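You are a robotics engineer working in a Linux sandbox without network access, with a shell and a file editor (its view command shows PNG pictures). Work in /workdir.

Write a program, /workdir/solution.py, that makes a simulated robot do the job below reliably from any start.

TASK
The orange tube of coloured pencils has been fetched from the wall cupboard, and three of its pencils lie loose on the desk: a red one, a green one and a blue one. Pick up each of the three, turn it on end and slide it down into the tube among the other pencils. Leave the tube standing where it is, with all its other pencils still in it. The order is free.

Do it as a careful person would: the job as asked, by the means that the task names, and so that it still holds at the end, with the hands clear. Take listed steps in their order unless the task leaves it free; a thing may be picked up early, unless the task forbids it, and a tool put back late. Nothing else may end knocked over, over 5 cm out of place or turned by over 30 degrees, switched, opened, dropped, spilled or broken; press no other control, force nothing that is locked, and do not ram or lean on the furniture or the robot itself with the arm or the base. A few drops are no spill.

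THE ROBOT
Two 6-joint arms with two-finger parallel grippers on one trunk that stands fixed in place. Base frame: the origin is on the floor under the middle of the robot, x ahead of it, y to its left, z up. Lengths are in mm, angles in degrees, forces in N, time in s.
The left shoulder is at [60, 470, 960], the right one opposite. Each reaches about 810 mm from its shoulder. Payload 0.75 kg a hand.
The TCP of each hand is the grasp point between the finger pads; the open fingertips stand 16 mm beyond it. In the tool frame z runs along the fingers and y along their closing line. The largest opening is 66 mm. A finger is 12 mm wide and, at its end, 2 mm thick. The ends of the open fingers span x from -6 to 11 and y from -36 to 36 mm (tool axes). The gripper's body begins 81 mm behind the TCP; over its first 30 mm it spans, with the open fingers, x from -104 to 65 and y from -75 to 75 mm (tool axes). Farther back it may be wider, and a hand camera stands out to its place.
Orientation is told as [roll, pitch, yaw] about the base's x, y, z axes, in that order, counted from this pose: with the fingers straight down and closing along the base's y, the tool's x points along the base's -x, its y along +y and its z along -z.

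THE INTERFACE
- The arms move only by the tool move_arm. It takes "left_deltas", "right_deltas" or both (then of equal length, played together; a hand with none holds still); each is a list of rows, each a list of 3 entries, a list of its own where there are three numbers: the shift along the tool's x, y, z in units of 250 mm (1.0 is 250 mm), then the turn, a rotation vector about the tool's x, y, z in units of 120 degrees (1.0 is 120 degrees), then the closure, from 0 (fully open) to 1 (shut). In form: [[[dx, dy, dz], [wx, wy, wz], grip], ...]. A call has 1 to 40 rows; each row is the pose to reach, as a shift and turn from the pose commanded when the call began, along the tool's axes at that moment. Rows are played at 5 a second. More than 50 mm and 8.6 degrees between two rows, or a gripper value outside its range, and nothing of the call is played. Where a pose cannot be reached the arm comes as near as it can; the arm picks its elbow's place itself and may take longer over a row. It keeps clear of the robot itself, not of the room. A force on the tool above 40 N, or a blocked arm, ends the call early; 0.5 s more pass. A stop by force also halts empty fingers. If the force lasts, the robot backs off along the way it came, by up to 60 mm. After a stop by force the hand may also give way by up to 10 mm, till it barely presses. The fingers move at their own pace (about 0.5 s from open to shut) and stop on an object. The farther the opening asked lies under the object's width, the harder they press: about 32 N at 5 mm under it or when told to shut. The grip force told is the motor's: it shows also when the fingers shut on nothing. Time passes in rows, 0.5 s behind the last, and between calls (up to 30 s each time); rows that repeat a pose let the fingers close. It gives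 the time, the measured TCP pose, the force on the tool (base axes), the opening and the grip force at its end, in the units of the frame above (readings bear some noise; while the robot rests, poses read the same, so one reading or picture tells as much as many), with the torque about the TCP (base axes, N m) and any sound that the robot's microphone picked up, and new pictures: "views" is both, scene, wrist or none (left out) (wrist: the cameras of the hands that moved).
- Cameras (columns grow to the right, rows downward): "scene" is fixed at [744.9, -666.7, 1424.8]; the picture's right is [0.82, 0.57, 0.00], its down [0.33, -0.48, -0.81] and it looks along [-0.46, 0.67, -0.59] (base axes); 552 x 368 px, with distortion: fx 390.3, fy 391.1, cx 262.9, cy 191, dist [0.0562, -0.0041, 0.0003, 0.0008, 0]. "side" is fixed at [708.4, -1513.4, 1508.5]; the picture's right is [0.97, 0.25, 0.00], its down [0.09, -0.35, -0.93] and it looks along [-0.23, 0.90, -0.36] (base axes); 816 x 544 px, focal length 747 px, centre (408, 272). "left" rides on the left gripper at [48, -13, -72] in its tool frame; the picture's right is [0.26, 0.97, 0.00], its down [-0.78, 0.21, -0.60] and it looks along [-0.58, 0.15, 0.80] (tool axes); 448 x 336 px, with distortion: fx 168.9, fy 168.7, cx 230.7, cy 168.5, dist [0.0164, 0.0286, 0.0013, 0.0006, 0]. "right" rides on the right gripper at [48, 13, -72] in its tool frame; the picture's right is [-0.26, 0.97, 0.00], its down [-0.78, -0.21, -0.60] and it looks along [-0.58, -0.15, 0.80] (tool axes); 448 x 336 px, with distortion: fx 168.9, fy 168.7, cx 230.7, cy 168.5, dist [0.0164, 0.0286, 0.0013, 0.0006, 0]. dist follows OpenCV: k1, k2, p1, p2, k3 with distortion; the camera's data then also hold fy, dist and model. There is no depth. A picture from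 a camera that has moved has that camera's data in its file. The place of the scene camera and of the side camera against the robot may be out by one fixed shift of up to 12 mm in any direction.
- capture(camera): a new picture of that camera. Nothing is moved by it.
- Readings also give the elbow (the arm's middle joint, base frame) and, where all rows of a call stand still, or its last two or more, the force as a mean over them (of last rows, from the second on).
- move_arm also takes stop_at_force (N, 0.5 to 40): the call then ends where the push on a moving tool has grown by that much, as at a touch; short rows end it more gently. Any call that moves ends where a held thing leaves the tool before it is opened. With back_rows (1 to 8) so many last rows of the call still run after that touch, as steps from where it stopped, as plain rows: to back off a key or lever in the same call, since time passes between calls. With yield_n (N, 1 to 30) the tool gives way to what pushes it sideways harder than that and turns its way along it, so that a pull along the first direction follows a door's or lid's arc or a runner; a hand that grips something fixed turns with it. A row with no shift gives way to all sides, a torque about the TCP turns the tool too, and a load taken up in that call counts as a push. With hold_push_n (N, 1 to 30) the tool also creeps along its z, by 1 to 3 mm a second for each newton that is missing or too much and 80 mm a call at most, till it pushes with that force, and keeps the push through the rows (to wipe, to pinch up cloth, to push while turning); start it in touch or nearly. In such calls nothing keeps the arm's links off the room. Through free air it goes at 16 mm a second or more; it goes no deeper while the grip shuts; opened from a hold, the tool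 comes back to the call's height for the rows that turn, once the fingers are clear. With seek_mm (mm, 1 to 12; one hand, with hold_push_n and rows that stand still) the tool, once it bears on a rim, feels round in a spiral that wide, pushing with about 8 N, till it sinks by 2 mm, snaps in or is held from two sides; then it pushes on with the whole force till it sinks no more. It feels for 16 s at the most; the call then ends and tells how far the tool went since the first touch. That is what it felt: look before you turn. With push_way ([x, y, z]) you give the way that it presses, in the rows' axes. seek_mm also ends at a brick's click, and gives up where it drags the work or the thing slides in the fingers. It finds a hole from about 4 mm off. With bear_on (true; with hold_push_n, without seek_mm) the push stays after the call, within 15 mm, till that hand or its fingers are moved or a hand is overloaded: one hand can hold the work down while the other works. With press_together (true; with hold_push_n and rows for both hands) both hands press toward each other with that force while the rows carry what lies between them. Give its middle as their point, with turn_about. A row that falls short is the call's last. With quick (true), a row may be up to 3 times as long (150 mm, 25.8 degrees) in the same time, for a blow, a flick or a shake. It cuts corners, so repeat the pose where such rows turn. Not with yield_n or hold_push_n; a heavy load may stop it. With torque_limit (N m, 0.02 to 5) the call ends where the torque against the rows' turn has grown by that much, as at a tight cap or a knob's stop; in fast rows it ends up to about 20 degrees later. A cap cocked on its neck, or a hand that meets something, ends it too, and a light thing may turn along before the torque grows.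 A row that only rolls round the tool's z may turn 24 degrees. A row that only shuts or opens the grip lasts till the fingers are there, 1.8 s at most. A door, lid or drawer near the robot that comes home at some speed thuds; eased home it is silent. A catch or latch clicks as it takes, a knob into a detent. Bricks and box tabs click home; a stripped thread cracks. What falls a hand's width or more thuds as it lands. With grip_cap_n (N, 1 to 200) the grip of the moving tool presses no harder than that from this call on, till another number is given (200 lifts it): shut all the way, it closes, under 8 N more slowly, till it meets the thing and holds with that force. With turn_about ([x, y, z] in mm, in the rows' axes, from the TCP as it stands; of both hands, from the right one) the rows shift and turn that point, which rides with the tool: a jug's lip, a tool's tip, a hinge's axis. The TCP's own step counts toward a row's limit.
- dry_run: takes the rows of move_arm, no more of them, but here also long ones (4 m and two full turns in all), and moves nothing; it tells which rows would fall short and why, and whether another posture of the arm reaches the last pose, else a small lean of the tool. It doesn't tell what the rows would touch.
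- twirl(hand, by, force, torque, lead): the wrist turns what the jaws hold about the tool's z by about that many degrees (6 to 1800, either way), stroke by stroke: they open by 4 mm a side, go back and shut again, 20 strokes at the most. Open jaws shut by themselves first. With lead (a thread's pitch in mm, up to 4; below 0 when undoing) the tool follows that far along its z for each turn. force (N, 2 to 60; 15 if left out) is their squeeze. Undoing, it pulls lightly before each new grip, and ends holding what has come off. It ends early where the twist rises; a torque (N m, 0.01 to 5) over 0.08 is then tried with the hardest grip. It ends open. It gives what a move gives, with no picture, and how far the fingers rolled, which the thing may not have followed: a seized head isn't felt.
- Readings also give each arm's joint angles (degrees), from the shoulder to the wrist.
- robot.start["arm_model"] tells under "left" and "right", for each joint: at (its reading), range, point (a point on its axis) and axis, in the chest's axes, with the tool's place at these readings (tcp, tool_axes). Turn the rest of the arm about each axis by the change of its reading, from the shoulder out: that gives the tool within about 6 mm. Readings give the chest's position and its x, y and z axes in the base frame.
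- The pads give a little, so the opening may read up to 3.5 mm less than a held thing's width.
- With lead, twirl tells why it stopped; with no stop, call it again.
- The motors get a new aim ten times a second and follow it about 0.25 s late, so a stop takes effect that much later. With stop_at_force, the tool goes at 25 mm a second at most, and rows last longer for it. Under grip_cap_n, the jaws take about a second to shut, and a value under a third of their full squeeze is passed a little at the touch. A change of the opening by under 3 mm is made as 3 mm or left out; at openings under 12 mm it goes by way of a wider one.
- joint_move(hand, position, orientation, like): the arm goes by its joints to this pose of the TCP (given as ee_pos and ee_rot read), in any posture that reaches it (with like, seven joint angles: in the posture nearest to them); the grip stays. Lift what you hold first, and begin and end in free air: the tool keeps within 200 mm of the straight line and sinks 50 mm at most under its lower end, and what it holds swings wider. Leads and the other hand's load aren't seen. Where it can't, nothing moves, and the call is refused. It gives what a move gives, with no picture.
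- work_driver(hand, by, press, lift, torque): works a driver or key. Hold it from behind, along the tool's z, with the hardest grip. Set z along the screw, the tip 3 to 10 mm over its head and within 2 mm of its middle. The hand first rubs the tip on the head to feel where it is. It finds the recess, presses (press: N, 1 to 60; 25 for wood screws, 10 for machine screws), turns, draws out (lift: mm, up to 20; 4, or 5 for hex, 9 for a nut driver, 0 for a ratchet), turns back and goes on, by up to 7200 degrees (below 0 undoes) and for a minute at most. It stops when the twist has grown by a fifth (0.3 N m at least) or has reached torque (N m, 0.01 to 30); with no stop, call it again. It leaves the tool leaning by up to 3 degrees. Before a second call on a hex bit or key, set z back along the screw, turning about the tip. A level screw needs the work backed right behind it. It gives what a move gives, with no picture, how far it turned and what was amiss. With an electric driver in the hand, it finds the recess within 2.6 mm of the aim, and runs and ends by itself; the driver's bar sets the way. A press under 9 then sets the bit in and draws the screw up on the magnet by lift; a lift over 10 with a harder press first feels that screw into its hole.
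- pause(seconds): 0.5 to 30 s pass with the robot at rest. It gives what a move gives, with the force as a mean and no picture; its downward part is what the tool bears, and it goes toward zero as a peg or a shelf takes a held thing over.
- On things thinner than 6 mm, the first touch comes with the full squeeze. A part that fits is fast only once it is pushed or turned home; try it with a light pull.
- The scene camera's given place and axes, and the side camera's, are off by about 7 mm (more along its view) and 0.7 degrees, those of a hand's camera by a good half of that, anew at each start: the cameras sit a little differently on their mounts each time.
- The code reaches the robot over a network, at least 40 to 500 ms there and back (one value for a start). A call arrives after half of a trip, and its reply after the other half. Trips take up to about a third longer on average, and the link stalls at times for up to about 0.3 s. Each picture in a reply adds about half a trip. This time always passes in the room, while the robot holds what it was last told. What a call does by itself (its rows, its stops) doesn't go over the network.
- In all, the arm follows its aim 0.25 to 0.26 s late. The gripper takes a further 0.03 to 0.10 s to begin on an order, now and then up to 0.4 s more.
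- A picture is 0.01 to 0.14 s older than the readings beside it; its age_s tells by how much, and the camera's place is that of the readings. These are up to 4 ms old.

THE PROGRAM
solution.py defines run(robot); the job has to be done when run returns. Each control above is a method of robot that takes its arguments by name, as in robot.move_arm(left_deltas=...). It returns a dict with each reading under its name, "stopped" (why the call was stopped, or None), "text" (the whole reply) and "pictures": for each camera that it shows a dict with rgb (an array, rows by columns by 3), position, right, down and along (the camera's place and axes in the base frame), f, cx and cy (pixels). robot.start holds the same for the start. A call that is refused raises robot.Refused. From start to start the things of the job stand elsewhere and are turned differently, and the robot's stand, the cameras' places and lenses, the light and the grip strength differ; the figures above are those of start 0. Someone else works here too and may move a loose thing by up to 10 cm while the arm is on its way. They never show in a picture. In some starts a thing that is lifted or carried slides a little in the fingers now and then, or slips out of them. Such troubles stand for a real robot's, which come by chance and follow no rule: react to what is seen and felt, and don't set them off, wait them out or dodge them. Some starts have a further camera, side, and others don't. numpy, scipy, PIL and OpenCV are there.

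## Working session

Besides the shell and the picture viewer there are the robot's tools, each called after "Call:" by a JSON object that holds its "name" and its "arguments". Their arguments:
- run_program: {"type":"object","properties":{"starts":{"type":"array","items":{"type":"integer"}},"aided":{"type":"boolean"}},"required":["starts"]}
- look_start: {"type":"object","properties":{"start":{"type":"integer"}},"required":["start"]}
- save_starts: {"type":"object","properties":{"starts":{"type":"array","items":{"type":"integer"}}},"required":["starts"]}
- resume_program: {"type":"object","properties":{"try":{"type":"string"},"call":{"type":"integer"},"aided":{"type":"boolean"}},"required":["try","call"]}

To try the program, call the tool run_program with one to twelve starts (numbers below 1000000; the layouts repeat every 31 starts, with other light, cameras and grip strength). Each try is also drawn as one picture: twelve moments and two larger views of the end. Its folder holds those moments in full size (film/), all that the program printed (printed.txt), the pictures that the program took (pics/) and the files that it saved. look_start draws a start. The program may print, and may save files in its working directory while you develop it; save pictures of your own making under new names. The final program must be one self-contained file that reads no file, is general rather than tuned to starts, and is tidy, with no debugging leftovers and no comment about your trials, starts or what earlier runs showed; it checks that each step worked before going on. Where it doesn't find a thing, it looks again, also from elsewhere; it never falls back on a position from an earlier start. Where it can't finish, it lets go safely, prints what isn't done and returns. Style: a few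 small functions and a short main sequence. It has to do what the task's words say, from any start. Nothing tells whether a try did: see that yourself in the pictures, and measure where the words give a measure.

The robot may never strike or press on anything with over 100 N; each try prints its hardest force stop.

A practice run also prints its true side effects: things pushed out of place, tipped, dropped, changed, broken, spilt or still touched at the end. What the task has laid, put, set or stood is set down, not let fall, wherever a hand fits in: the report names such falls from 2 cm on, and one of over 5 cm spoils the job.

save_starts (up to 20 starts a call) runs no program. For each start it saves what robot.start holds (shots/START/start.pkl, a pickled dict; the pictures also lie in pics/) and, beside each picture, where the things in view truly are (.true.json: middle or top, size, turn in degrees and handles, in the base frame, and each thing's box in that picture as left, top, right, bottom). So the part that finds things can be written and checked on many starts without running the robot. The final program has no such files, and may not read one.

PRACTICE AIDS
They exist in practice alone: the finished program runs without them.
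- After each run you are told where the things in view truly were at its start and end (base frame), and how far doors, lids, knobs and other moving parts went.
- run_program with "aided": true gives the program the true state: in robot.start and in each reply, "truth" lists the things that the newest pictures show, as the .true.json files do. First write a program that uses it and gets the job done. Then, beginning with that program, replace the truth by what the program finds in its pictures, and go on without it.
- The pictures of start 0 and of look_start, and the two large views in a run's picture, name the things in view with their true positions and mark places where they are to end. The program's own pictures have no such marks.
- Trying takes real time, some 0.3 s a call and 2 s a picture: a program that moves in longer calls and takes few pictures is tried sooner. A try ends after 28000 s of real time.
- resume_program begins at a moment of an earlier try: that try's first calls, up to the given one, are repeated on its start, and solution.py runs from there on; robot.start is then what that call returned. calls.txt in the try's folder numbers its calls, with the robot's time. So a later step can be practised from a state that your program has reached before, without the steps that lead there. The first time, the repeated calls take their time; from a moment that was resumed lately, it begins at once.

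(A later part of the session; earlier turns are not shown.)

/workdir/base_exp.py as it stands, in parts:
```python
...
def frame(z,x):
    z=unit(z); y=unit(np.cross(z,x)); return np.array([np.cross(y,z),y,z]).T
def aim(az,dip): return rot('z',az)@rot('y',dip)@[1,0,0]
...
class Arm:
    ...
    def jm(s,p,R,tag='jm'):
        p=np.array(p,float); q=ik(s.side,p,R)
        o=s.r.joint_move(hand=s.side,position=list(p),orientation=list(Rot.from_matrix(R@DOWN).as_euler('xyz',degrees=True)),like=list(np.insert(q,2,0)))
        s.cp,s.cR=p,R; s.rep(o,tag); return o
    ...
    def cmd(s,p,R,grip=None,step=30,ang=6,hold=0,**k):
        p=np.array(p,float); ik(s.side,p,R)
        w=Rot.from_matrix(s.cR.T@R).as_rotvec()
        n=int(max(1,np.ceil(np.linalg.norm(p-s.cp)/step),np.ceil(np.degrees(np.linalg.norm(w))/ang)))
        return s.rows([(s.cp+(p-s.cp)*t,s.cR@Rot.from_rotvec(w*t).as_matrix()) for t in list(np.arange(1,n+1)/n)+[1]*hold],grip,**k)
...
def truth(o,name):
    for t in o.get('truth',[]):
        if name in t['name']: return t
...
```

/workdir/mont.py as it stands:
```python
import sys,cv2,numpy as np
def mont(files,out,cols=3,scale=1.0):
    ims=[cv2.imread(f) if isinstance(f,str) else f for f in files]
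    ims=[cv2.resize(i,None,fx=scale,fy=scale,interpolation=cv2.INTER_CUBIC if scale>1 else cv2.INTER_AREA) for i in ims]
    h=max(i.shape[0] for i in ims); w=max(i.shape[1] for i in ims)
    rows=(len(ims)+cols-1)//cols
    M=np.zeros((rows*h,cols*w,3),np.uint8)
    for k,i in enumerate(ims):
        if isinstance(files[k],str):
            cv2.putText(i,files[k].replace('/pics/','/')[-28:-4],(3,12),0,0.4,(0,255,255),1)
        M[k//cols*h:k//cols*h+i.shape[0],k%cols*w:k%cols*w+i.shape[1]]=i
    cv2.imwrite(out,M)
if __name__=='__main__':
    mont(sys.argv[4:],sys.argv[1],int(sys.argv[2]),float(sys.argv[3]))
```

```bash
cd /workdir; head -70 runs/005_start1/printed.txt | tr -s ' ' | cut -c1-200; ls runs/005_start1/pics/*.png | xargs -n1 basename | tr '\n' ' '; python3 mont.py v/a.png 4 1 $(ls runs/005_start1/pics/*_{left,right}.png | grep -v 000_)
```

```text
1 r jm t 1.1 p [ 301.7 -276.1 1092.3] err [ 1.7 3.9 -7.7] q [39. -8. 93. -0. 96. 39.] dq [ 0.38 1.49 -0.06 -0.01 -0.01 0.37] F [9.2, 8.5, 7.2] w 65.9 0.1 
2 l jm t 4.2 p [ 374.6 14. 1045.8] err [ 0.3 0.8 -3.8] q [ 64. 28. 58. -24. 77. -124.] dq [-0.07 0.49 -0.22 0.05 0.55 0.47] F [0.4, -0.3, 5.2] w 65.9 0.0 
3 l t 5.3 p [374.8 13.7 996.2] err [ 0.5 0.5 -3.4] q [ 64. 28. 67. -26. 69. -120.] dq [-0.08 0.58 -0.45 0.14 0.62 -0.08] F [1.5, -2.1, 5.1] w 65.9 0.0 
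4 l t 6.1 p [374.2 13. 991.7] err [ 0.5 0.4 -11.4] q [ 64. 28. 68. -26. 68. -120.] dq [-0.14 1.14 -0.02 0.29 0.21 -0.13] F [4.9, -8.0, 4.9] w 65.9 0.2 
5 l t 7.1 p [373.7 13.7 962.3] err [-0.6 0.5 -2.3] q [ 64. 29. 73. -27. 63. -118.] dq [-0.1 0.13 0.08 0.45 0.05 -0.47] F [1.9, -2.1, 5.4] w 65.9 0.0 
6 l t 7.9 p [375.1 14.7 962.2] err [ 0.3 2.1 -4.8] q [ 64. 29. 73. -27. 63. -117.] dq [-0.16 0.28 0.3 0.15 0.09 0.02] F [2.5, -3.3, 6.3] w 65.9 0.1 
7 l t 9.2 p [ 373.3 12.5 1027.1] err [ -1. -0.7 -22.5] q [ 64. 29. 60. -24. 76. -124.] dq [ 0.09 1.45 1.49 0.03 -0.65 0.45] F [-2.8, 6.4, -7.4] w 65.9 0.0 
8 l t 10.0 p [ 374.6 10.4 1044.5] err [ -0.6 -3.4 -27.7] q [ 64. 29. 57. -24. 78. -125.] dq [0.22 2.65 0.29 0.02 0.4 0.21] F [-0.7, 2.0, -8.2] w 65.9 0.1 
9 l jm t 13.9 p [ 387.4 278. 1007.3] err [ 2.4 -2. -12.7] q [ 31. 6. 93. -0. 83. 120.] dq [ 0.24 2. -0.1 -0.31 -0.23 -0.41] F [12.9, -9.0, 0.7] w 65.9 0.1 
10 l t 15.3 p [384.2 281. 899.3] err [-0.8 1. -0.7] q [ 30. 11. 108. -0. 61. 120.] dq [ 0.06 0.08 0.04 -0.28 0.26 -0. ] F [1.6, -1.2, 5.4] w 65.9 0.1 
11 l t 16.1 p [384.1 279.9 897.3] err [-1.7 0.9 -3.4] q [ 30. 11. 109. -0. 61. 120.] dq [ 0.14 0.21 0.44 -0.28 -0.28 0.18] F [0.6, -1.5, 4.5] w 65.9 0.1 
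12 l t 17.6 p [384.3 280.3 809.6] err [-0.7 0.3 -0.4] q [ 30. 21. 114. -0. 45. 121.] dq [ 0.01 -0.05 0.19 -0. -0.14 0.31] F [2.2, -1.7, 5.0] w 65.9 0.0 
13 l t 18.5 p [383.4 280.9 807.7] err [-2.3 1.2 -2.7] q [ 30. 21. 114. -0. 46. 120.] dq [ 0.03 0.18 0.41 -0.03 -0.23 0.25] F [-5.9, 2.2, 2.6] w 65.9 0.1 
14 l t 19.9 p [384.4 279.9 783.8] err [-0.6 -0.1 -1.2] q [ 30. 24. 114. 0. 41. 120.] dq [-0.04 0.17 0.03 0.28 -0.07 -0.35] F [1.6, -1.3, 5.2] w 46.1 0.1 
15 l t 20.7 p [384.8 281.3 783.7] err [-0.8 1.2 -2.5] q [ 30. 24. 114. -0. 41. 120.] dq [-0.1 0.29 0.16 0.02 -0.24 -0.32] F [2.2, 0.0, 4.9] w 46.1 0.1 
16 l down t 21.9 p [384.5 281.3 782.1] err [-1.1 1.2 -1.1] q [ 30. 25. 114. -0. 41. 120.] dq [-0.06 0.12 0.09 -0.03 0.15 -0.24] F [0.75, 0.26, 5.51] w 46.1 0.0 
17 l down t 23.1 p [384.1 281.7 779. ] err [-1.5 1.6 -1.2] q [ 30. 25. 114. -0. 41. 120.] dq [-0.06 0.13 0.1 -0.09 0.26 -0.2 ] F [-1.31, 1.6, 5.36] w 46.1 0.1 
18 l down t 24.3 p [383.8 281.9 774.9] err [-1.8 1.8 -2.3] q [ 30. 26. 114. -0. 40. 120.] dq [-0.09 0.29 0.13 -0.01 0.17 -0.28] F [-3.39, 2.44, 5.06] w 46.1 0.2 
19 l down t 25.5 p [384.1 281.7 772.7] err [-1.5 1.6 -1.5] q [ 30. 26. 114. -0. 40. 120.] dq [-0.09 0.21 0.03 -0.01 0.34 -0.28] F [-3.36, 2.6, 5.24] w 46.1 0.0 
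20 l down t 26.7 p [384.7 281.4 770.2] err [-0.9 1.3 -1. ] q [ 30. 26. 114. -0. 39. 120.] dq [-0.09 0.13 0.05 -0.03 0.18 -0.26] F [-0.16, 0.85, 5.28] w 46.1 0.0 
21 l down t 28.0 p [384.9 281.2 767.7] err [-0.7 1.1 -0.5] q [ 30. 27. 114. -0. 39. 120.] dq [-0.08 0.09 -0.02 -0.03 0.29 -0.25] F [1.93, -0.3, 5.74] w 46.1 0.0 
22 l down t 29.2 p [384.9 281.2 765.6] err [-0.7 1.1 0.4] q [ 30. 27. 114. -0. 39. 121.] dq [-0.05 -0.08 0.05 -0.11 0.31 -0.16] F [0.93, 0.24, 8.33] w 45.8 0.0 
23 l down t 30.4 p [385.4 281.2 765.4] err [-0.2 1.1 3.2] q [ 30. 27. 114. -1. 38. 121.] dq [-0.04 -0.53 0.08 -0.27 0.55 0.17] F [-3.48, 2.52, 16.92] w 45.1 0.0 
24 l down t 31.6 p [385.8 281.1 765.4] err [0.2 1. 6.2] q [ 30. 27. 114. -1. 38. 121.] dq [-0.07 -0.99 0.1 -0.22 0.86 0.19] F [-5.3, 4.26, 22.63] w 44.8 0.0 
25 l down t 32.8 p [386.1 281.1 765.2] err [0.5 1. 9. ] q [ 30. 27. 114. -1. 38. 121.] dq [-0.07 -1.43 0.12 -0.3 1.19 0.36] F [-8.94, 6.29, 29.51] w 44.2 0.1 
26 l down t 34.4 p [385.6 281. 765.5] err [ 0. 0.9 12.3] q [ 30. 27. 115. -1. 38. 121.] dq [-0.05 -1.94 0.15 -0.21 1.76 0.41] F [-13.34, 8.86, 36.07] w 44.8 0.1 stopped in row 3 (left hand): the force
27 l down t 35.6 p [385.6 281. 765.5] err [ 0. 0.9 15.3] q [ 30. 27. 115. -1. 38. 121.] dq [-0.05 -2.41 0.16 -0.21 2.21 0.41] F [-3.54, 1.04, 10.16] w 44.8 0.0 
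29 l up t 36.9 p [385.5 281. 765.6] err [-0.1 0.9 12.4] q [ 30. 27. 115. -1. 38. 121.] dq [-0.04 -1.97 0.17 -0.21 1.77 0.42] F [-3.94, 1.33, 7.11] w 45.1 0.0 
30 l up t 38.1 p [385.1 281. 765.6] err [-0.5 0.9 9.4] q [ 30. 27. 115. -0. 38. 121.] dq [-0.03 -1.51 0.17 -0.13 1.4 0.36] F [-4.24, 0.47, 1.24] w 45.4 0.1 
31 l up t 39.3 p [384.2 281.7 766. ] err [-1.4 1.6 6.8] q [ 30. 27. 115. -0. 39. 121.] dq [-0.05 -1.1 0.13 -0.16 1.38 0.18] F [0.24, -1.22, -5.34] w 46.1 0.1 
32 l shut t 40.3 p [384.6 282.2 766.1] err [-1. 2.1 6.9] q [ 30. 27. 114. -1. 39. 121.] dq [-0.02 -1.1 0.1 -0.52 1.43 0.37] F [2.48, -1.68, -2.29] w 6.4 33.0 
33 l lift t 42.0 p [383.7 281.8 910.2] err [-1.9 1.7 1. ] q [ 30. 10. 107. -1. 64. 121.] dq [ 0.07 0.14 -0.4 -0.31 1.36 0.21] F [-0.6, -0.9, -8.1] w 6.4 32.9 
{'name': 'bright red coloured pencil', 'centre': [383.0, 214.0, 899.0], 'size': [7.0, 8.0, 175.0], 'yaw': -154.0, 'tilt': 90, 'foot_top_z': [895.0, 903.0]}
34 l lift t 44.0 p [ 385.8 280.9 1091.7] err [0.2 0.8 2.5] q [ 30. 4. 79. -1. 97. 121.] dq [ 0.05 0.47 -1.07 -0.32 1.25 0.1 ] F [-2.9, 1.3, -7.0] w 5.8 33.0 
{'name': 'bright red coloured pencil', 'centre': [382.0, 214.0, 1081.0], 'size': [7.0, 8.0, 175.0], 'yaw': -3.0, 'tilt': 89, 'foot_top_z': [1074.0, 1087.0]}
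solution.py:76: UserWarning: Gimbal lock detected. Setting third angle to zero since it is not possible to uniquely determine all angles.
 try: main(r)
35 l jm t 47.0 p [ 386.3 120.9 1140.6] err [ 4.3 -4.1 -15.4] q [ 64. -4. 117. -110. 48. 119.] dq [-0.24 1.88 -0.07 0.38 -0.1 -0.21] F [6.3, -13.4, -0.7] w 5.8 33.2 
36 l t 47.8 p [ 385.7 121.3 1141.6] err [ 3.7 -3.7 -14.4] q [ 64. -4. 117. -110. 48. 119.] dq [-0.18 1.7 -0.04 0.5 -0.07 -0.45] F [6.28, -13.24, -0.53] w 5.8 32.7 
{'name': 'bright red coloured pencil', 'centre': [411.0, 137.0, 1070.0], 'size': [7.0, 8.0, 175.0], 'yaw': -44.0, 'tilt': 178, 'foot_top_z': [982.0, 1158.0]}
37 l step 0.25 t 48.7 p [ 384.5 121.8 1138.9] err [ 3.1 -3.5 -13. ] q [ 64. -4. 118. -110. 48. 120.] dq [-0.28 1.44 0.17 -0.13 -0.36 0.11] F [8.0, -11.0, 1.1] w 5.8 32.8 
38 l step 0.5 t 49.5 p [ 383.2 122.5 1137.9] err [ 2.5 -3.1 -9.9] q [ 64. -4. 118. -109. 49. 120.] dq [-0.15 1.25 -0.01 -0.01 -0.12 -0.15] F [5.4, -6.6, 1.9] w 5.8 33.2 
39 l step 0.75 t 50.3 p [ 382.9 124.6 1136.5] err [ 2.8 -1.4 -7.3] q [ 65. -4. 118. -109. 49. 121.] dq [-0.34 0.92 0.14 -0.51 -0.11 0.36] F [4.0, -3.4, 1.7] w 5.8 33.1 
40 l step 1.0 t 51.1 p [ 381.3 125.5 1134.1] err [ 1.9 -1. -5.6] q [ 65. -4. 118. -109. 50. 122.] dq [-0.22 0.68 0.15 -0.37 -0.04 0.36] F [4.1, -2.0, 3.7] w 5.8 33.1 
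41 l step 1.25 t 51.9 p [ 379.9 125.8 1131.2] err [ 1.3 -1.1 -4.4] q [ 65. -4. 118. -108. 50. 121.] dq [-0.2 0.41 0. 0.19 -0.48 -0.4 ] F [3.7, -3.8, 3.5] w 5.8 32.9 
42 l step 1.5 t 52.9 p [ 378.6 127.4 1129.5] err [ 0.7 -0. -2.1] q [ 66. -4. 119. -108. 51. 122.] dq [-0.1 0.23 0.11 -0.18 0.01 0.32] F [1.6, 0.8, 5.0] w 5.8 33.5 
43 l step 1.75 t 53.8 p [ 377.9 128.2 1126. ] err [ 0.8 0.2 -1.6] q [ 66. -4. 119. -107. 51. 122.] dq [-0.19 0.03 0.03 0.19 -0.38 -0.25] F [2.0, -0.7, 5.6] w 5.8 33.3 
44 l step 2.0 t 54.8 p [ 376.4 128.4 1120.8] err [ 0.1 -0.2 -2.8] q [ 66. -4. 119. -106. 52. 123.] dq [-0.02 0.18 0.11 0.15 -0.1 0.16] F [0.7, -0.8, 4.9] w 5.8 33.3 
45 l step 1.75 t 55.6 p [ 376.4 127.6 1121.3] err [-0.7 -0.4 -6.3] q [ 66. -4. 119. -107. 52. 123.] dq [ 0.14 0.42 0.48 -0.03 0.15 0.84] F [-2.4, -0.5, 1.8] w 5.8 32.9 
46 l step 1.5 t 56.4 p [ 377. 126.7 1121.2] err [ -0.9 -0.7 -10.4] q [ 66. -4. 119. -107. 51. 123.] dq [0.2 0.7 0.73 0.07 0.19 0.63] F [-3.5, 2.7, -2.4] w 5.8 33.1 
47 l step 1.25 t 57.2 p [ 377.9 124.6 1122.6] err [ -0.7 -2.3 -13. ] q [ 66. -4. 119. -107. 50. 122.] dq [ 0.25 0.97 0.52 0.67 -0.12 -0.09] F [-2.5, 5.3, -5.0] w 5.8 33.2 
48 l step 1.0 t 58.0 p [ 378.6 123.5 1124. ] err [ -0.8 -3. -15.7] q [ 65. -4. 119. -108. 50. 121.] dq [ 0.31 1.23 0.66 0.58 0. -0.12] F [-4.0, 2.9, -6.8] w 5.8 33.4 
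49 l step 0.75 t 58.8 p [ 379.8 123.1 1127.6] err [ -0.3 -2.9 -16.2] q [ 65. -4. 118. -108. 50. 120.] dq [ 0.36 1.39 0.51 0.9 0.27 -0.28] F [-2.0, 2.5, -6.4] w 5.8 33.5 
50 l step 0.5 t 59.6 p [ 381.5 122.4 1128.7] err [ 0.8 -3.2 -19.1] q [ 65. -4. 118. -109. 49. 120.] dq [ 0.22 1.68 0.65 0.69 0.2 -0.2 ] F [-1.1, -1.8, -6.6] w 5.8 33.5 
51 l step 0.25 t 60.4 p [ 383.1 121.2 1131.1] err [ 1.7 -4.1 -20.8] q [ 64. -4. 118. -109. 48. 120.] dq [ 0.08 1.91 0.63 0.51 -0.01 0.16] F [-1.8, -2.4, -7.9] w 5.8 33.0 
52 l step 0.0 t 61.2 p [ 383.4 120.5 1134.1] err [ 1.4 -4.5 -21.9] q [ 64. -4. 118. -110. 48. 119.] dq [ 0.12 1.88 0.68 0.77 -0.2 0.09] F [-1.5, -2.6, -8.6] w 5.8 32.7 
53 l step -0.25 t 62.0 p [ 384.1 120.6 1139.7] err [ 1.5 -4.1 -20.4] q [ 64. -4. 118. -111. 48. 119.] dq [ 0.07 1.81 0.84 -0.03 0.07 0.41] F [-0.9, -4.1, -7.0] w 5.8 33.2 
54 l step -0.5 t 62.8 p [ 384.1 119.8 1143.7] err [ 1. -4.7 -20.5] q [ 64. -5. 117. -111. 47. 118.] dq [0.25 1.84 0.76 0.29 0.22 0.21] F [-0.6, -5.2, -7.3] w 5.8 33.0 
55 l step -0.75 t 63.6 p [ 385.1 119.4 1147.9] err [ 1.4 -5. -20.4] q [ 64. -5. 117. -111. 47. 118.] dq [0.23 1.88 0.62 0.51 0.18 0.04] F [-1.5, -1.5, -9.3] w 5.8 33.2 
56 l step -1.0 t 64.4 p [ 386.3 119.8 1151.9] err [ 2.1 -4.4 -20.5] q [ 63. -5. 117. -112. 46. 118.] dq [0.05 1.84 0.78 0.09 0.1 0.42] F [-2.3, -1.3, -6.5] w 5.8 32.4 
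57 l step -1.25 t 65.2 p [ 386.8 119.2 1154.7] err [ 2.2 -5. -21.8] q [ 63. -5. 117. -113. 45. 117.] dq [0.08 1.91 0.81 0.23 0.02 0.41] F [-0.6, -1.9, -8.8] w 5.8 33.2 
58 l step -1.5 t 66.0 p [ 387.3 118. 1158.9] err [ 2.2 -6.1 -21.8] q [ 63. -5. 116. -113. 45. 116.] dq [ 0.14 2.01 0.59 0.49 -0.07 -0.01] F [-0.9, -4.5, -7.1] w 5.8 32.9 
59 l step -1.75 t 66.8 p [ 387. 117.9 1161.9] err [ 1.5 -6.2 -22.9] q [ 63. -6. 116. -113. 45. 116.] dq [ 0.39 2.08 0.68 0.78 0.37 -0.15] F [-1.0, -1.8, -7.9] w 5.8 33.2 
60 l step -2.0 t 67.6 p [ 387.8 118.5 1166.8] err [ 1.9 -5.7 -22.1] q [ 62. -6. 116. -114. 44. 115.] dq [ 0.2 1.87 0.76 0.63 0.01 -0.11] F [-1.1, -2.3, -8.2] w 5.8 33.5 
61 l step -1.5 t 68.4 p [ 388.3 119.9 1167.2] err [ 3.2 -4.2 -13.5] q [ 62. -6. 116. -114. 44. 116.] dq [-0.3 1.34 0.26 -0.15 -0.61 -0.15] F [5.7, -5.5, -0.7] w 5.8 33.1 
62 l step -1.0 t 69.2 p [ 386.2 122.1 1164.5] err [ 2. -2.1 -7.9] q [ 63. -6. 116. -112. 46. 117.] dq [-0.09 0.83 -0.05 0.63 -0.2 -0.59] F [5.2, -4.6, 2.0] w 5.8 33.5 
63 l step -0.5 t 70.0 p [ 385. 123.7 1160.9] err [ 1.9 -0.8 -3.3] q [ 63. -6. 117. -111. 46. 118.] dq [-0.27 0.35 -0.09 0.2 -0.48 -0.53] F [3.6, -1.7, 5.3] w 5.8 33.0 
64 l step 0.0 t 70.8 p [ 383.7 125.8 1154.5] err [ 1.7 0.8 -1.5] q [ 64. -6. 117. -111. 47. 119.] dq [-0.4 -0. 0.11 -0.09 -0.53 -0.15] F [1.7, 0.7, 4.4] w 5.8 33.0 
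65 l pause t 74.4 p [ 383.1 125.6 1152.8] err [ 1.1 0.6 -3.2] q [ 64. -6. 117. -110. 48. 119.] dq [-0.23 0.12 0.23 0.04 -0.28 -0.06] F [1.52, 1.69, 4.39] w 5.8 33.2 
66 l pause t 78.0 p [ 383.2 125.5 1152.4] err [ 1.2 0.5 -3.6] q [ 64. -6. 117. -110. 48. 119.] dq [-0.29 0.11 0.27 0. -0.45 -0.09] F [0.74, 2.11, 3.29] w 5.8 33.3 
000_left.png 000_right.png 000_scene.png 000_side.png 005_left.png 007_left.png 007_scene.png 013_left.png 015_left.png 015_scene.png 017_left.png 033_left.png 037_left.png 038_left.png 038_scene.png 039_left.png 039_scene.png 041_left.png 041_scene.png 080_left.png 080_scene.png 083_right.png 083_scene.png 085_right.png 085_scene.png 087_right.png 087_scene.png 
```

View /workdir/v/a.png

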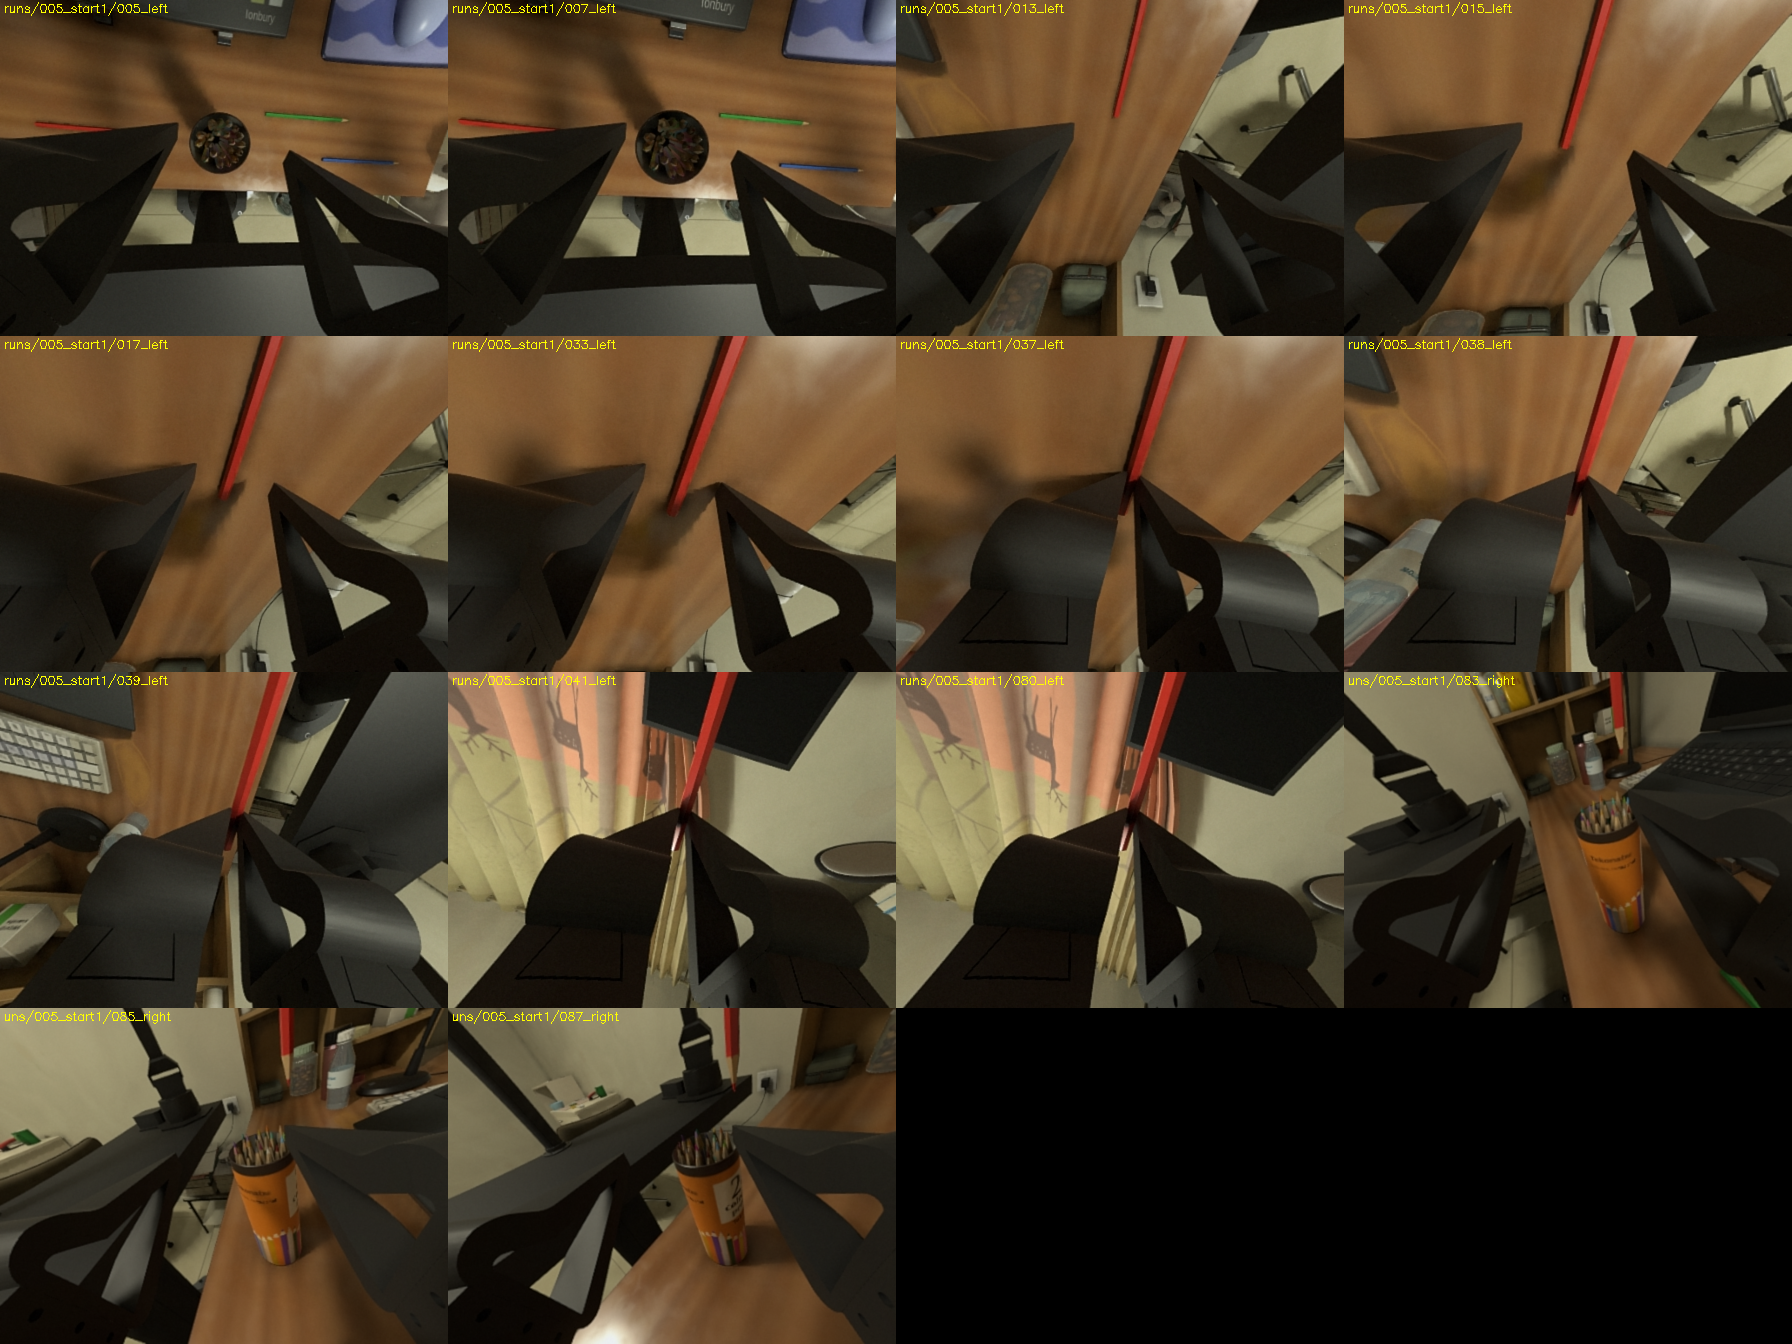

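```bash
cd /workdir && python3 -c "
import cv2,numpy as np
from mont import mont
P='runs/005_start1/pics/'
def c(f,x,y,w,h,s,g=1): 
    i=cv2.imread(P+f)[y:y+h,x:x+w]; i=(255*(i/255.)**g).astype(np.uint8); return cv2.resize(i,None,fx=s,fy=s,interpolation=cv2.INTER_CUBIC)
mont([c('007_left.png',175,98,100,100,5.5,0.6),c('085_right.png',210,95,100,100,5.5,.8),c('087_right.png',205,60,125,125,4.4,.8),P+'080_scene.png',P+'087_scene.png',P+'015_scene.png'],'v/a.png',3)
"
```

```text
(no output)
```

View /workdir/v/a.png

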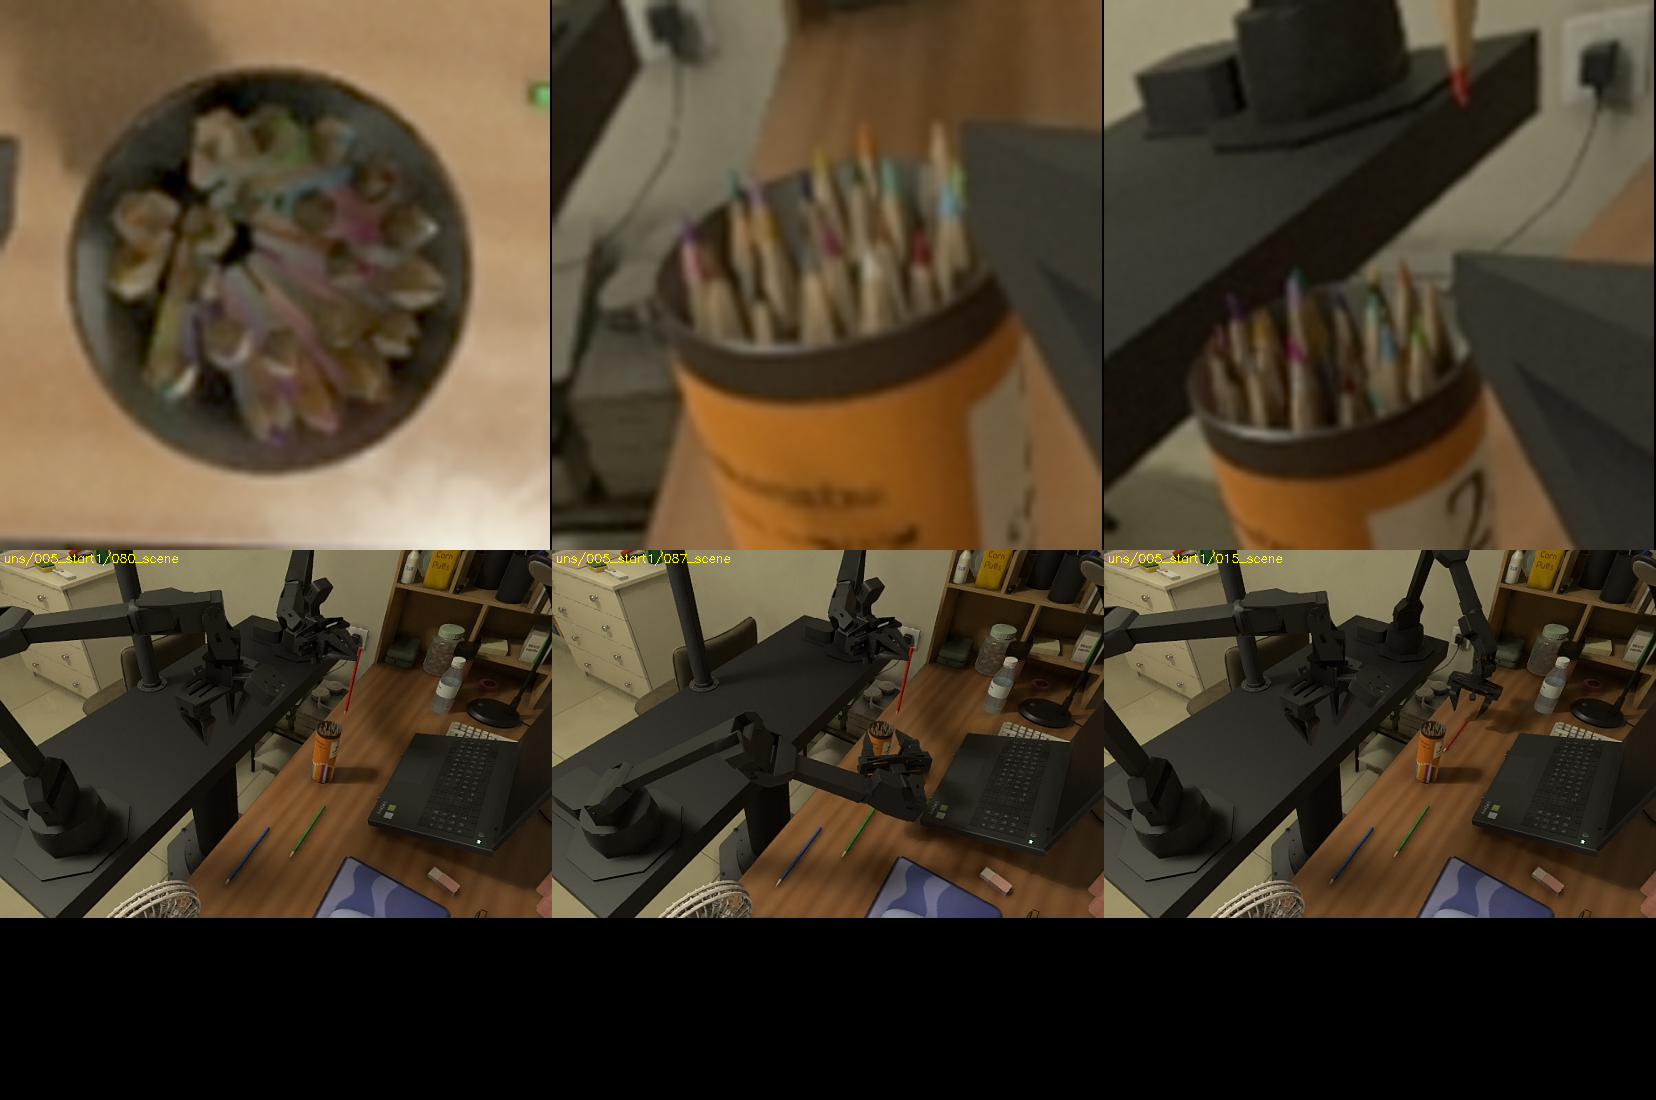

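```bash
cd /workdir && cat base_exp.py - > solution.py <<'E'
def show(o):
    t=truth(o,'pencil tube'); p=truth(o,'bright red')
    print('   tube',t['centre'],t['yaw'],t['tilt'],'red',p and (p['centre'],p['tilt'],p['foot_top_z']))
    print('   ',[(x['name'][:6],x['centre'][0]-382,x['centre'][1]-25,x['tilt']) for x in o['truth'] if 'coloured' in x['name'] and 0<x['tilt']<45])
def main(r):
    L,R=Arm(r,'left'),Arm(r,'right')
    tube=np.array([382,25,916.])
    az=100;Q=frame(aim(az,0),[0,0,1]); c=tube-aim(az,0)*140+[0,0,70]
    R.jm(c-Q@[48,13,-72],Q)
    Ri=frame(aim(-20,1),[0,0,-1])
    L.jm(tube+[-29,-11,210],Ri)
    for off in ([0,0],[-3,11.5],[12,-12]):
        for k in range(2):
            o=L.cmd(L.cp+[0,0,-8],L.cR)
            p=truth(r.capture(camera='right'),'bright red')
            e=np.r_[tube[:2]+off-p['centre'][:2],0]
            L.cmd(L.cp+e,L.cR)
        o=r.capture(camera='right'); show(o); p=truth(o,'bright red')
        top=L.cp.copy(); foot=p['foot_top_z'][0]
        for z in (910,880,795):
            L.cmd(top+[0,0,z-foot],L.cR,step=6,tag=f'in {z}'); show(r.capture(camera='right'))
        if off[0]==12: break
        L.cmd(top+[0,0,40],L.cR,step=12); L.cmd(top+[0,0,16],L.cR)
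    L.cmd(L.cp,L.cR,grip=0.7,hold=2);show(r.capture(camera='right'))
    L.cmd(L.cp+[0,0,80],L.cR,views='both');show(r.capture(camera='right'))
E
```

```text
(no output)
```

Call:
{"name": "resume_program", "arguments": {"try": "005_start1", "call": 76, "aided": true}}

```text
start 1: the program ran to its end; ended at 142 s after 49 calls; force stops 1, the hardest at 40 N; side effects: none; picture: runs/006_start1/film.png
truly, at the start (base frame, mm): bright red coloured pencil middle [385.0, 215.0, 753.0], turned 90.0 degrees; pencil tube middle [382.0, 25.0, 833.0], turned 104.0 degrees; grass green coloured pencil middle [435.0, -154.0, 753.0], turned 90.0 degrees; royal blue coloured pencil middle [355.0, -285.0, 753.0], turned 90.0 degrees; dark purple coloured pencil middle [361.0, 24.0, 840.0], turned -177.0 degrees; teal coloured pencil middle [366.0, 39.0, 840.0], turned 138.0 degrees; lilac coloured pencil middle [372.0, 31.0, 841.0], turned 149.0 degrees; light pink coloured pencil middle [363.0, 16.0, 839.0], turned -155.0 degrees; peach coloured pencil middle [371.0, 22.0, 840.0], turned -166.0 degrees; dark brown coloured pencil middle [368.0, 9.0, 841.0], turned -132.0 degrees; lemon yellow coloured pencil middle [381.0, 46.0, 839.0], turned 93.0 degrees; ochre coloured pencil middle [376.0, 15.0, 841.0], turned -121.0 degrees; navy blue coloured pencil middle [379.0, 36.0, 839.0], turned 104.0 degrees; bright orange coloured pencil middle [389.0, 45.0, 840.0], turned 70.0 degrees; dark green coloured pencil middle [388.0, 35.0, 840.0], turned 59.0 degrees; black coloured pencil middle [375.0, 5.0, 840.0], turned -110.0 degrees
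truly, at the end (base frame, mm): bright red coloured pencil middle [395.0, 21.0, 841.0], turned -47.0 degrees; pencil tube middle [380.0, 28.0, 833.0], turned 98.0 degrees; grass green coloured pencil middle [435.0, -154.0, 753.0], turned 90.0 degrees; royal blue coloured pencil middle [355.0, -285.0, 753.0], turned 90.0 degrees; white coloured pencil middle [386.0, 7.0, 840.0], turned -70.0 degrees; black coloured pencil middle [373.0, 9.0, 840.0], turned -116.0 degrees; dark brown coloured pencil middle [366.0, 12.0, 841.0], turned -137.0 degrees; dark red coloured pencil middle [392.0, 10.0, 839.0], turned -47.0 degrees; ochre coloured pencil middle [372.0, 19.0, 842.0], turned -125.0 degrees; light pink coloured pencil middle [361.0, 18.0, 839.0], turned -161.0 degrees; light brown coloured pencil middle [386.0, 23.0, 839.0], turned -35.0 degrees; dark purple coloured pencil middle [363.0, 25.0, 840.0], turned 176.0 degrees; grey coloured pencil middle [380.0, 27.0, 840.0], turned -91.0 degrees; sky blue coloured pencil middle [401.0, 25.0, 841.0], turned -22.0 degrees; mint coloured pencil middle [391.0, 30.0, 841.0], turned 8.0 degrees; magenta coloured pencil middle [379.0, 35.0, 839.0], turned -83.0 degrees
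truly, parts that move: lamp head turns from 0 (shut) to 60 (open) degrees: 0 at the start, 0 to 0 on the way, 0 at the end; fan rotor turns from 0 (shut) to 360 (open) degrees: -0 at the start, -0 to -0 on the way, -0 at the end
910 t 133.0 p [ 369.2   -0.1 1073.8] err [ 0.2 -1.1 -3.2] q [  73.   20.   99. -108.   57.  123.] dq [ 0.04  0.33 -0.29  0.66 -0.2  -0.35] F [0.0, -3.0, 6.2] w 5.8 33.2  
   tube [380.0, 28.0, 833.0] 98.0 0 red ([396.0, 15.0, 1002.0], 178, [915.0, 1090.0])
    [('ochre ', -11.0, -6.0, 1), ('grey c', -2.0, 2.0, 13), ('dark p', -24.0, 3.0, 1)]
42 l in 880 t 134.8 p [ 370.1    0.5 1043.7] err [ 1.1 -0.5 -3.3] q [  73.   23.  101. -111.   59.  128.] dq [-0.04  0.39 -0.37  0.71 -0.16 -0.5 ] F [1.1, -2.9, 6.0] w 5.8 32.8  
   tube [381.0, 26.0, 834.0] 98.0 2 red ([397.0, 16.0, 973.0], 178, [885.0, 1061.0])
    [('black ', -4.0, -20.0, 6), ('dark b', -11.0, -17.0, 6), ('white ', 7.0, -19.0, 2), ('ochre ', -7.0, -10.0, 3), ('light ', -16.0, -12.0, 7), ('dark r', 14.0, -15.0, 2), ('dark p', -19.0, -5.0, 7), ('sky bl', 19.0, -9.0, 2), ('light ', 8.0, -5.0, 1), ('grey c', 1.0, 0.0, 12), ('lilac ', -7.0, 5.0, 5), ('mint c', 12.0, 2.0, 2)]
44 l in 795 t 138.5 p [369.4   1.5 958.5] err [ 0.4  0.5 -3.5] q [  73.   33.  104. -117.   64.  142.] dq [ 0.04  0.3  -0.2   0.75 -0.16 -0.36] F [1.7, -3.2, 4.7] w 5.8 32.9  
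   tube [380.0, 28.0, 833.0] 98.0 0 red ([398.0, 17.0, 890.0], 179, [802.0, 977.0])
    [('black ', -9.0, -16.0, 2), ('dark b', -16.0, -13.0, 2), ('ochre ', -10.0, -6.0, 1), ('light ', -21.0, -7.0, 2), ('dark p', -19.0, 0.0, 4), ('grey c', -2.0, 2.0, 13), ('sky bl', 18.0, -1.0, 3), ('magent', -3.0, 10.0, 13)]
46 l  t 140.0 p [368.8   2.  956.9] err [-0.2  1.  -5.1] q [  73.   33.  104. -117.   64.  142.] dq [ 0.04  0.31  0.12  0.5  -0.2  -0.08] F [0.72, -3.51, 3.56] w 19.5 0.0  
   tube [380.0, 28.0, 833.0] 98.0 0 red ([395.0, 21.0, 841.0], 176, [754.0, 929.0])
    [('black ', -9.0, -16.0, 2), ('dark b', -16.0, -13.0, 2), ('ochre ', -10.0, -6.0, 1), ('light ', -21.0, -7.0, 2), ('light ', 4.0, -2.0, 3), ('dark p', -19.0, 0.0, 4), ('grey c', -2.0, 2.0, 13), ('sky bl', 19.0, 0.0, 3), ('mint c', 9.0, 5.0, 1), ('magent', -3.0, 10.0, 13)]
48 l  t 141.4 p [ 367.9    1.  1014.4] err [ -1.1   0.  -27.6] q [  73.   25.  103. -112.   60.  130.] dq [ 0.11  2.23  1.06 -0.04 -0.01  0.59] F [-0.6, 0.4, -8.6] w 19.5 0.0  
   tube [380.0, 28.0, 833.0] 98.0 0 red ([395.0, 21.0, 841.0], 176, [754.0, 929.0])
    [('black ', -9.0, -16.0, 2), ('dark b', -16.0, -13.0, 2), ('ochre ', -10.0, -6.0, 1), ('light ', -21.0, -7.0, 2), ('light ', 4.0, -2.0, 3), ('dark p', -19.0, 0.0, 4), ('grey c', -2.0, 2.0, 13), ('sky bl', 19.0, 0.0, 3), ('mint c', 9.0, 5.0, 1), ('magent', -3.0, 10.0, 13)]
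```

```bash
cd /workdir; cat runs/006_start1/printed.txt | tr -s ' ' | sed 's/ q \[.*\] F/ F/; s/\.0,/,/g' | cut -c1-260 | head -62; python3 -c "
import cv2,glob
from mont import mont
F=sorted(glob.glob('runs/006_start1/pics/*right.png'))[-21:]
mont([cv2.resize(cv2.imread(f)[20:230,190:320],None,fx=2,fy=2,interpolation=cv2.INTER_CUBIC) for f in F],'v/a.png',7)"
```

```text
solution.py:76: UserWarning: Gimbal lock detected. Setting third angle to zero since it is not possible to uniquely determine all angles.
 try: main(r)
1 r jm t 96.1 p [380.3 -45. 916.5] err [ -0.7 -0.8 -21.5] F [12.6, 6.6, -9.5] w 65.9 0.1 
2 l jm t 97.0 p [ 354.9 12.2 1109.2] err [ 1.9 -1.8 -16.8] F [-0.5, 7.7, -4.5] w 5.8 33.2 
3 l t 97.8 p [ 354.6 12.8 1110.4] err [ 1.6 -1.2 -7.6] F [2.6, -5.2, 3.8] w 5.8 33.3 
5 l t 98.7 p [ 354.6 12.8 1110.2] err [ 0.6 0.8 -7.8] F [-1.1, 5.4, 1.9] w 5.8 33.2 
6 l t 99.5 p [ 354.9 12. 1107.5] err [ 0.9 0. -2.5] F [0.8, -2.4, 5.6] w 5.8 32.9 
8 l t 100.5 p [ 355. 11.2 1104.7] err [ 0. 0.2 -5.3] F [-1, 4.7, 3.2] w 5.8 33.3 
 tube [382, 25, 833.0] 104.0 0 red ([381, 26, 1033.0], 178, [945, 1121.0])
 []
10 l in 910 t 102.4 p [ 355.6 10.8 1071. ] err [ 0.6 -0.2 -4. ] F [0.6, -1.1, 6.2] w 5.8 32.7 
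 tube [382, 25, 833.0] 104.0 0 red ([382, 26, 1000.0], 178, [913, 1088.0])
 []
12 l in 880 t 104.2 p [ 355.6 11.1 1042.5] err [ 0.6 0.1 -2.5] F [1.8, -1.7, 5.0] w 5.8 33.1 
 tube [382, 25, 833.0] 104.0 0 red ([383, 26, 973.0], 178, [885, 1060.0])
 []
14 l in 795 t 107.9 p [356.1 11.5 955.6] err [ 1.1 0.5 -4.4] F [1.1, -1.9, 5.8] w 5.8 32.8 
 tube [382, 25, 833.0] 104.0 0 red ([384, 27, 887.0], 179, [800, 975.0])
 []
16 l t 111.8 p [ 355.8 6.1 1122.7] err [ 0.8 -4.9 -27.3] F [-2, -0.7, -8.5] w 5.8 32.7 
17 l t 112.6 p [ 354.6 8.9 1116. ] err [ -0.4 -2.1 -10. ] F [2.3, -6.7, 3.3] w 5.8 32.6 
18 l t 113.4 p [ 354.1 10.5 1113.9] err [-0.9 -0.5 -4.1] F [0.8, -1.4, 5.2] w 5.8 32.9 
20 l t 114.4 p [ 354.7 17.3 1097.5] err [ 0.7 -5.2 -20.5] F [3.3, -16.1, -2.1] w 5.8 33.4 
21 l t 115.2 p [ 354.5 18.8 1095.7] err [ 0.5 -3.7 -14.3] F [3.9, -10.1, 1.0] w 5.8 33.2 
23 l t 116.1 p [ 354.3 20. 1093.4] err [ 1.3 -4. -16.6] F [4.3, -12.6, -0.5] w 5.8 32.8 
 tube [382, 25, 833.0] 104.0 0 red ([380, 37, 1021.0], 177, [933, 1108.0])
 []
25 l in 910 t 117.6 p [ 353.5 23.6 1083.9] err [ 0.5 -0.4 -3.1] F [2.3, -1.7, 4.9] w 5.8 33.1 
 tube [382, 25, 833.0] 104.0 0 red ([380, 39, 1012.0], 178, [924, 1099.0])
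 []
27 l in 880 t 119.4 p [ 353.4 23.2 1053.7] err [ 0.4 -0.8 -3.3] F [1.2, -2.1, 5.9] w 5.8 33.6 
 tube [382, 25, 833.0] 104.0 0 red ([380, 38, 983.0], 178, [895, 1070.0])
 []
29 l in 795 t 123.1 p [354. 24.2 968.7] err [ 1. 0.2 -3.3] F [1.6, -3.3, 5.9] w 5.8 34.0 
 tube [382, 25, 833.0] 104.0 0 red ([382, 40, 900.0], 179, [812, 987.0])
 []
31 l t 126.8 p [ 353.9 19.9 1122.9] err [ 0.9 -4.1 -27.1] F [-0.1, -0.2, -8.8] w 5.8 33.4 
32 l t 127.6 p [ 352.6 22.4 1117.9] err [-0.4 -1.6 -8.1] F [2.2, -5, 3.0] w 5.8 33.5 
33 l t 128.4 p [ 352.5 24. 1115.1] err [-0.5 0. -2.9] F [0.7, -0.8, 6.7] w 5.8 33.1 
35 l t 129.4 p [ 366.4 -0. 1110.2] err [-2.6 1. -7.8] F [-5.1, 13.3, -0.8] w 5.8 33.3 
36 l t 130.2 p [ 367.5 -2.9 1106.4] err [-1.5 -1.9 -3.6] F [0.7, -2.6, 5.7] w 5.8 33.3 
38 l t 131.1 p [ 368. -1.5 1103. ] err [-1. -2.5 -7. ] F [0, -3.9, 4.0] w 5.8 33.3 
 tube [380, 28, 833.0] 98.0 0 red ([394, 13, 1031.0], 178, [943, 1118.0])
 [('ochre ', -11, -6, 1), ('grey c', -2, 2, 13), ('dark p', -24, 3, 1)]
40 l in 910 t 133.0 p [ 369.2 -0.1 1073.8] err [ 0.2 -1.1 -3.2] F [0, -3, 6.2] w 5.8 33.2 
 tube [380, 28, 833.0] 98.0 0 red ([396, 15, 1002.0], 178, [915, 1090.0])
 [('ochre ', -11, -6, 1), ('grey c', -2, 2, 13), ('dark p', -24, 3, 1)]
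42 l in 880 t 134.8 p [ 370.1 0.5 1043.7] err [ 1.1 -0.5 -3.3] F [1.1, -2.9, 6.0] w 5.8 32.8 
 tube [381, 26, 834.0] 98.0 2 red ([397, 16, 973.0], 178, [885, 1061.0])
 [('black ', -4, -20, 6), ('dark b', -11, -17, 6), ('white ', 7, -19, 2), ('ochre ', -7, -10, 3), ('light ', -16, -12, 7), ('dark r', 14, -15, 2), ('dark p', -19, -5, 7), ('sky bl', 19, -9, 2), ('light ', 8, -5, 1), ('grey c', 1, 0, 12), ('lilac ', -7, 5, 5), 
44 l in 795 t 138.5 p [369.4 1.5 958.5] err [ 0.4 0.5 -3.5] F [1.7, -3.2, 4.7] w 5.8 32.9 
 tube [380, 28, 833.0] 98.0 0 red ([398, 17, 890.0], 179, [802, 977.0])
 [('black ', -9, -16, 2), ('dark b', -16, -13, 2), ('ochre ', -10, -6, 1), ('light ', -21, -7, 2), ('dark p', -19, 0, 4), ('grey c', -2, 2, 13), ('sky bl', 18, -1, 3), ('magent', -3, 10, 13)]
46 l t 140.0 p [368.8 2. 956.9] err [-0.2 1. -5.1] F [0.72, -3.51, 3.56] w 19.5 0.0 
 tube [380, 28, 833.0] 98.0 0 red ([395, 21, 841.0], 176, [754, 929.0])
 [('black ', -9, -16, 2), ('dark b', -16, -13, 2), ('ochre ', -10, -6, 1), ('light ', -21, -7, 2), ('light ', 4, -2, 3), ('dark p', -19, 0, 4), ('grey c', -2, 2, 13), ('sky bl', 19, 0, 3), ('mint c', 9, 5, 1), ('magent', -3, 10, 13)]
48 l t 141.4 p [ 367.9 1. 1014.4] err [ -1.1 0. -27.6] F [-0.6, 0.4, -8.6] w 19.5 0.0 
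 tube [380, 28, 833.0] 98.0 0 red ([395, 21, 841.0], 176, [754, 929.0])
 [('black ', -9, -16, 2), ('dark b', -16, -13, 2), ('ochre ', -10, -6, 1), ('light ', -21, -7, 2), ('light ', 4, -2, 3), ('dark p', -19, 0, 4), ('grey c', -2, 2, 13), ('sky bl', 19, 0, 3), ('mint c', 9, 5, 1), ('magent', -3, 10, 13)]
```

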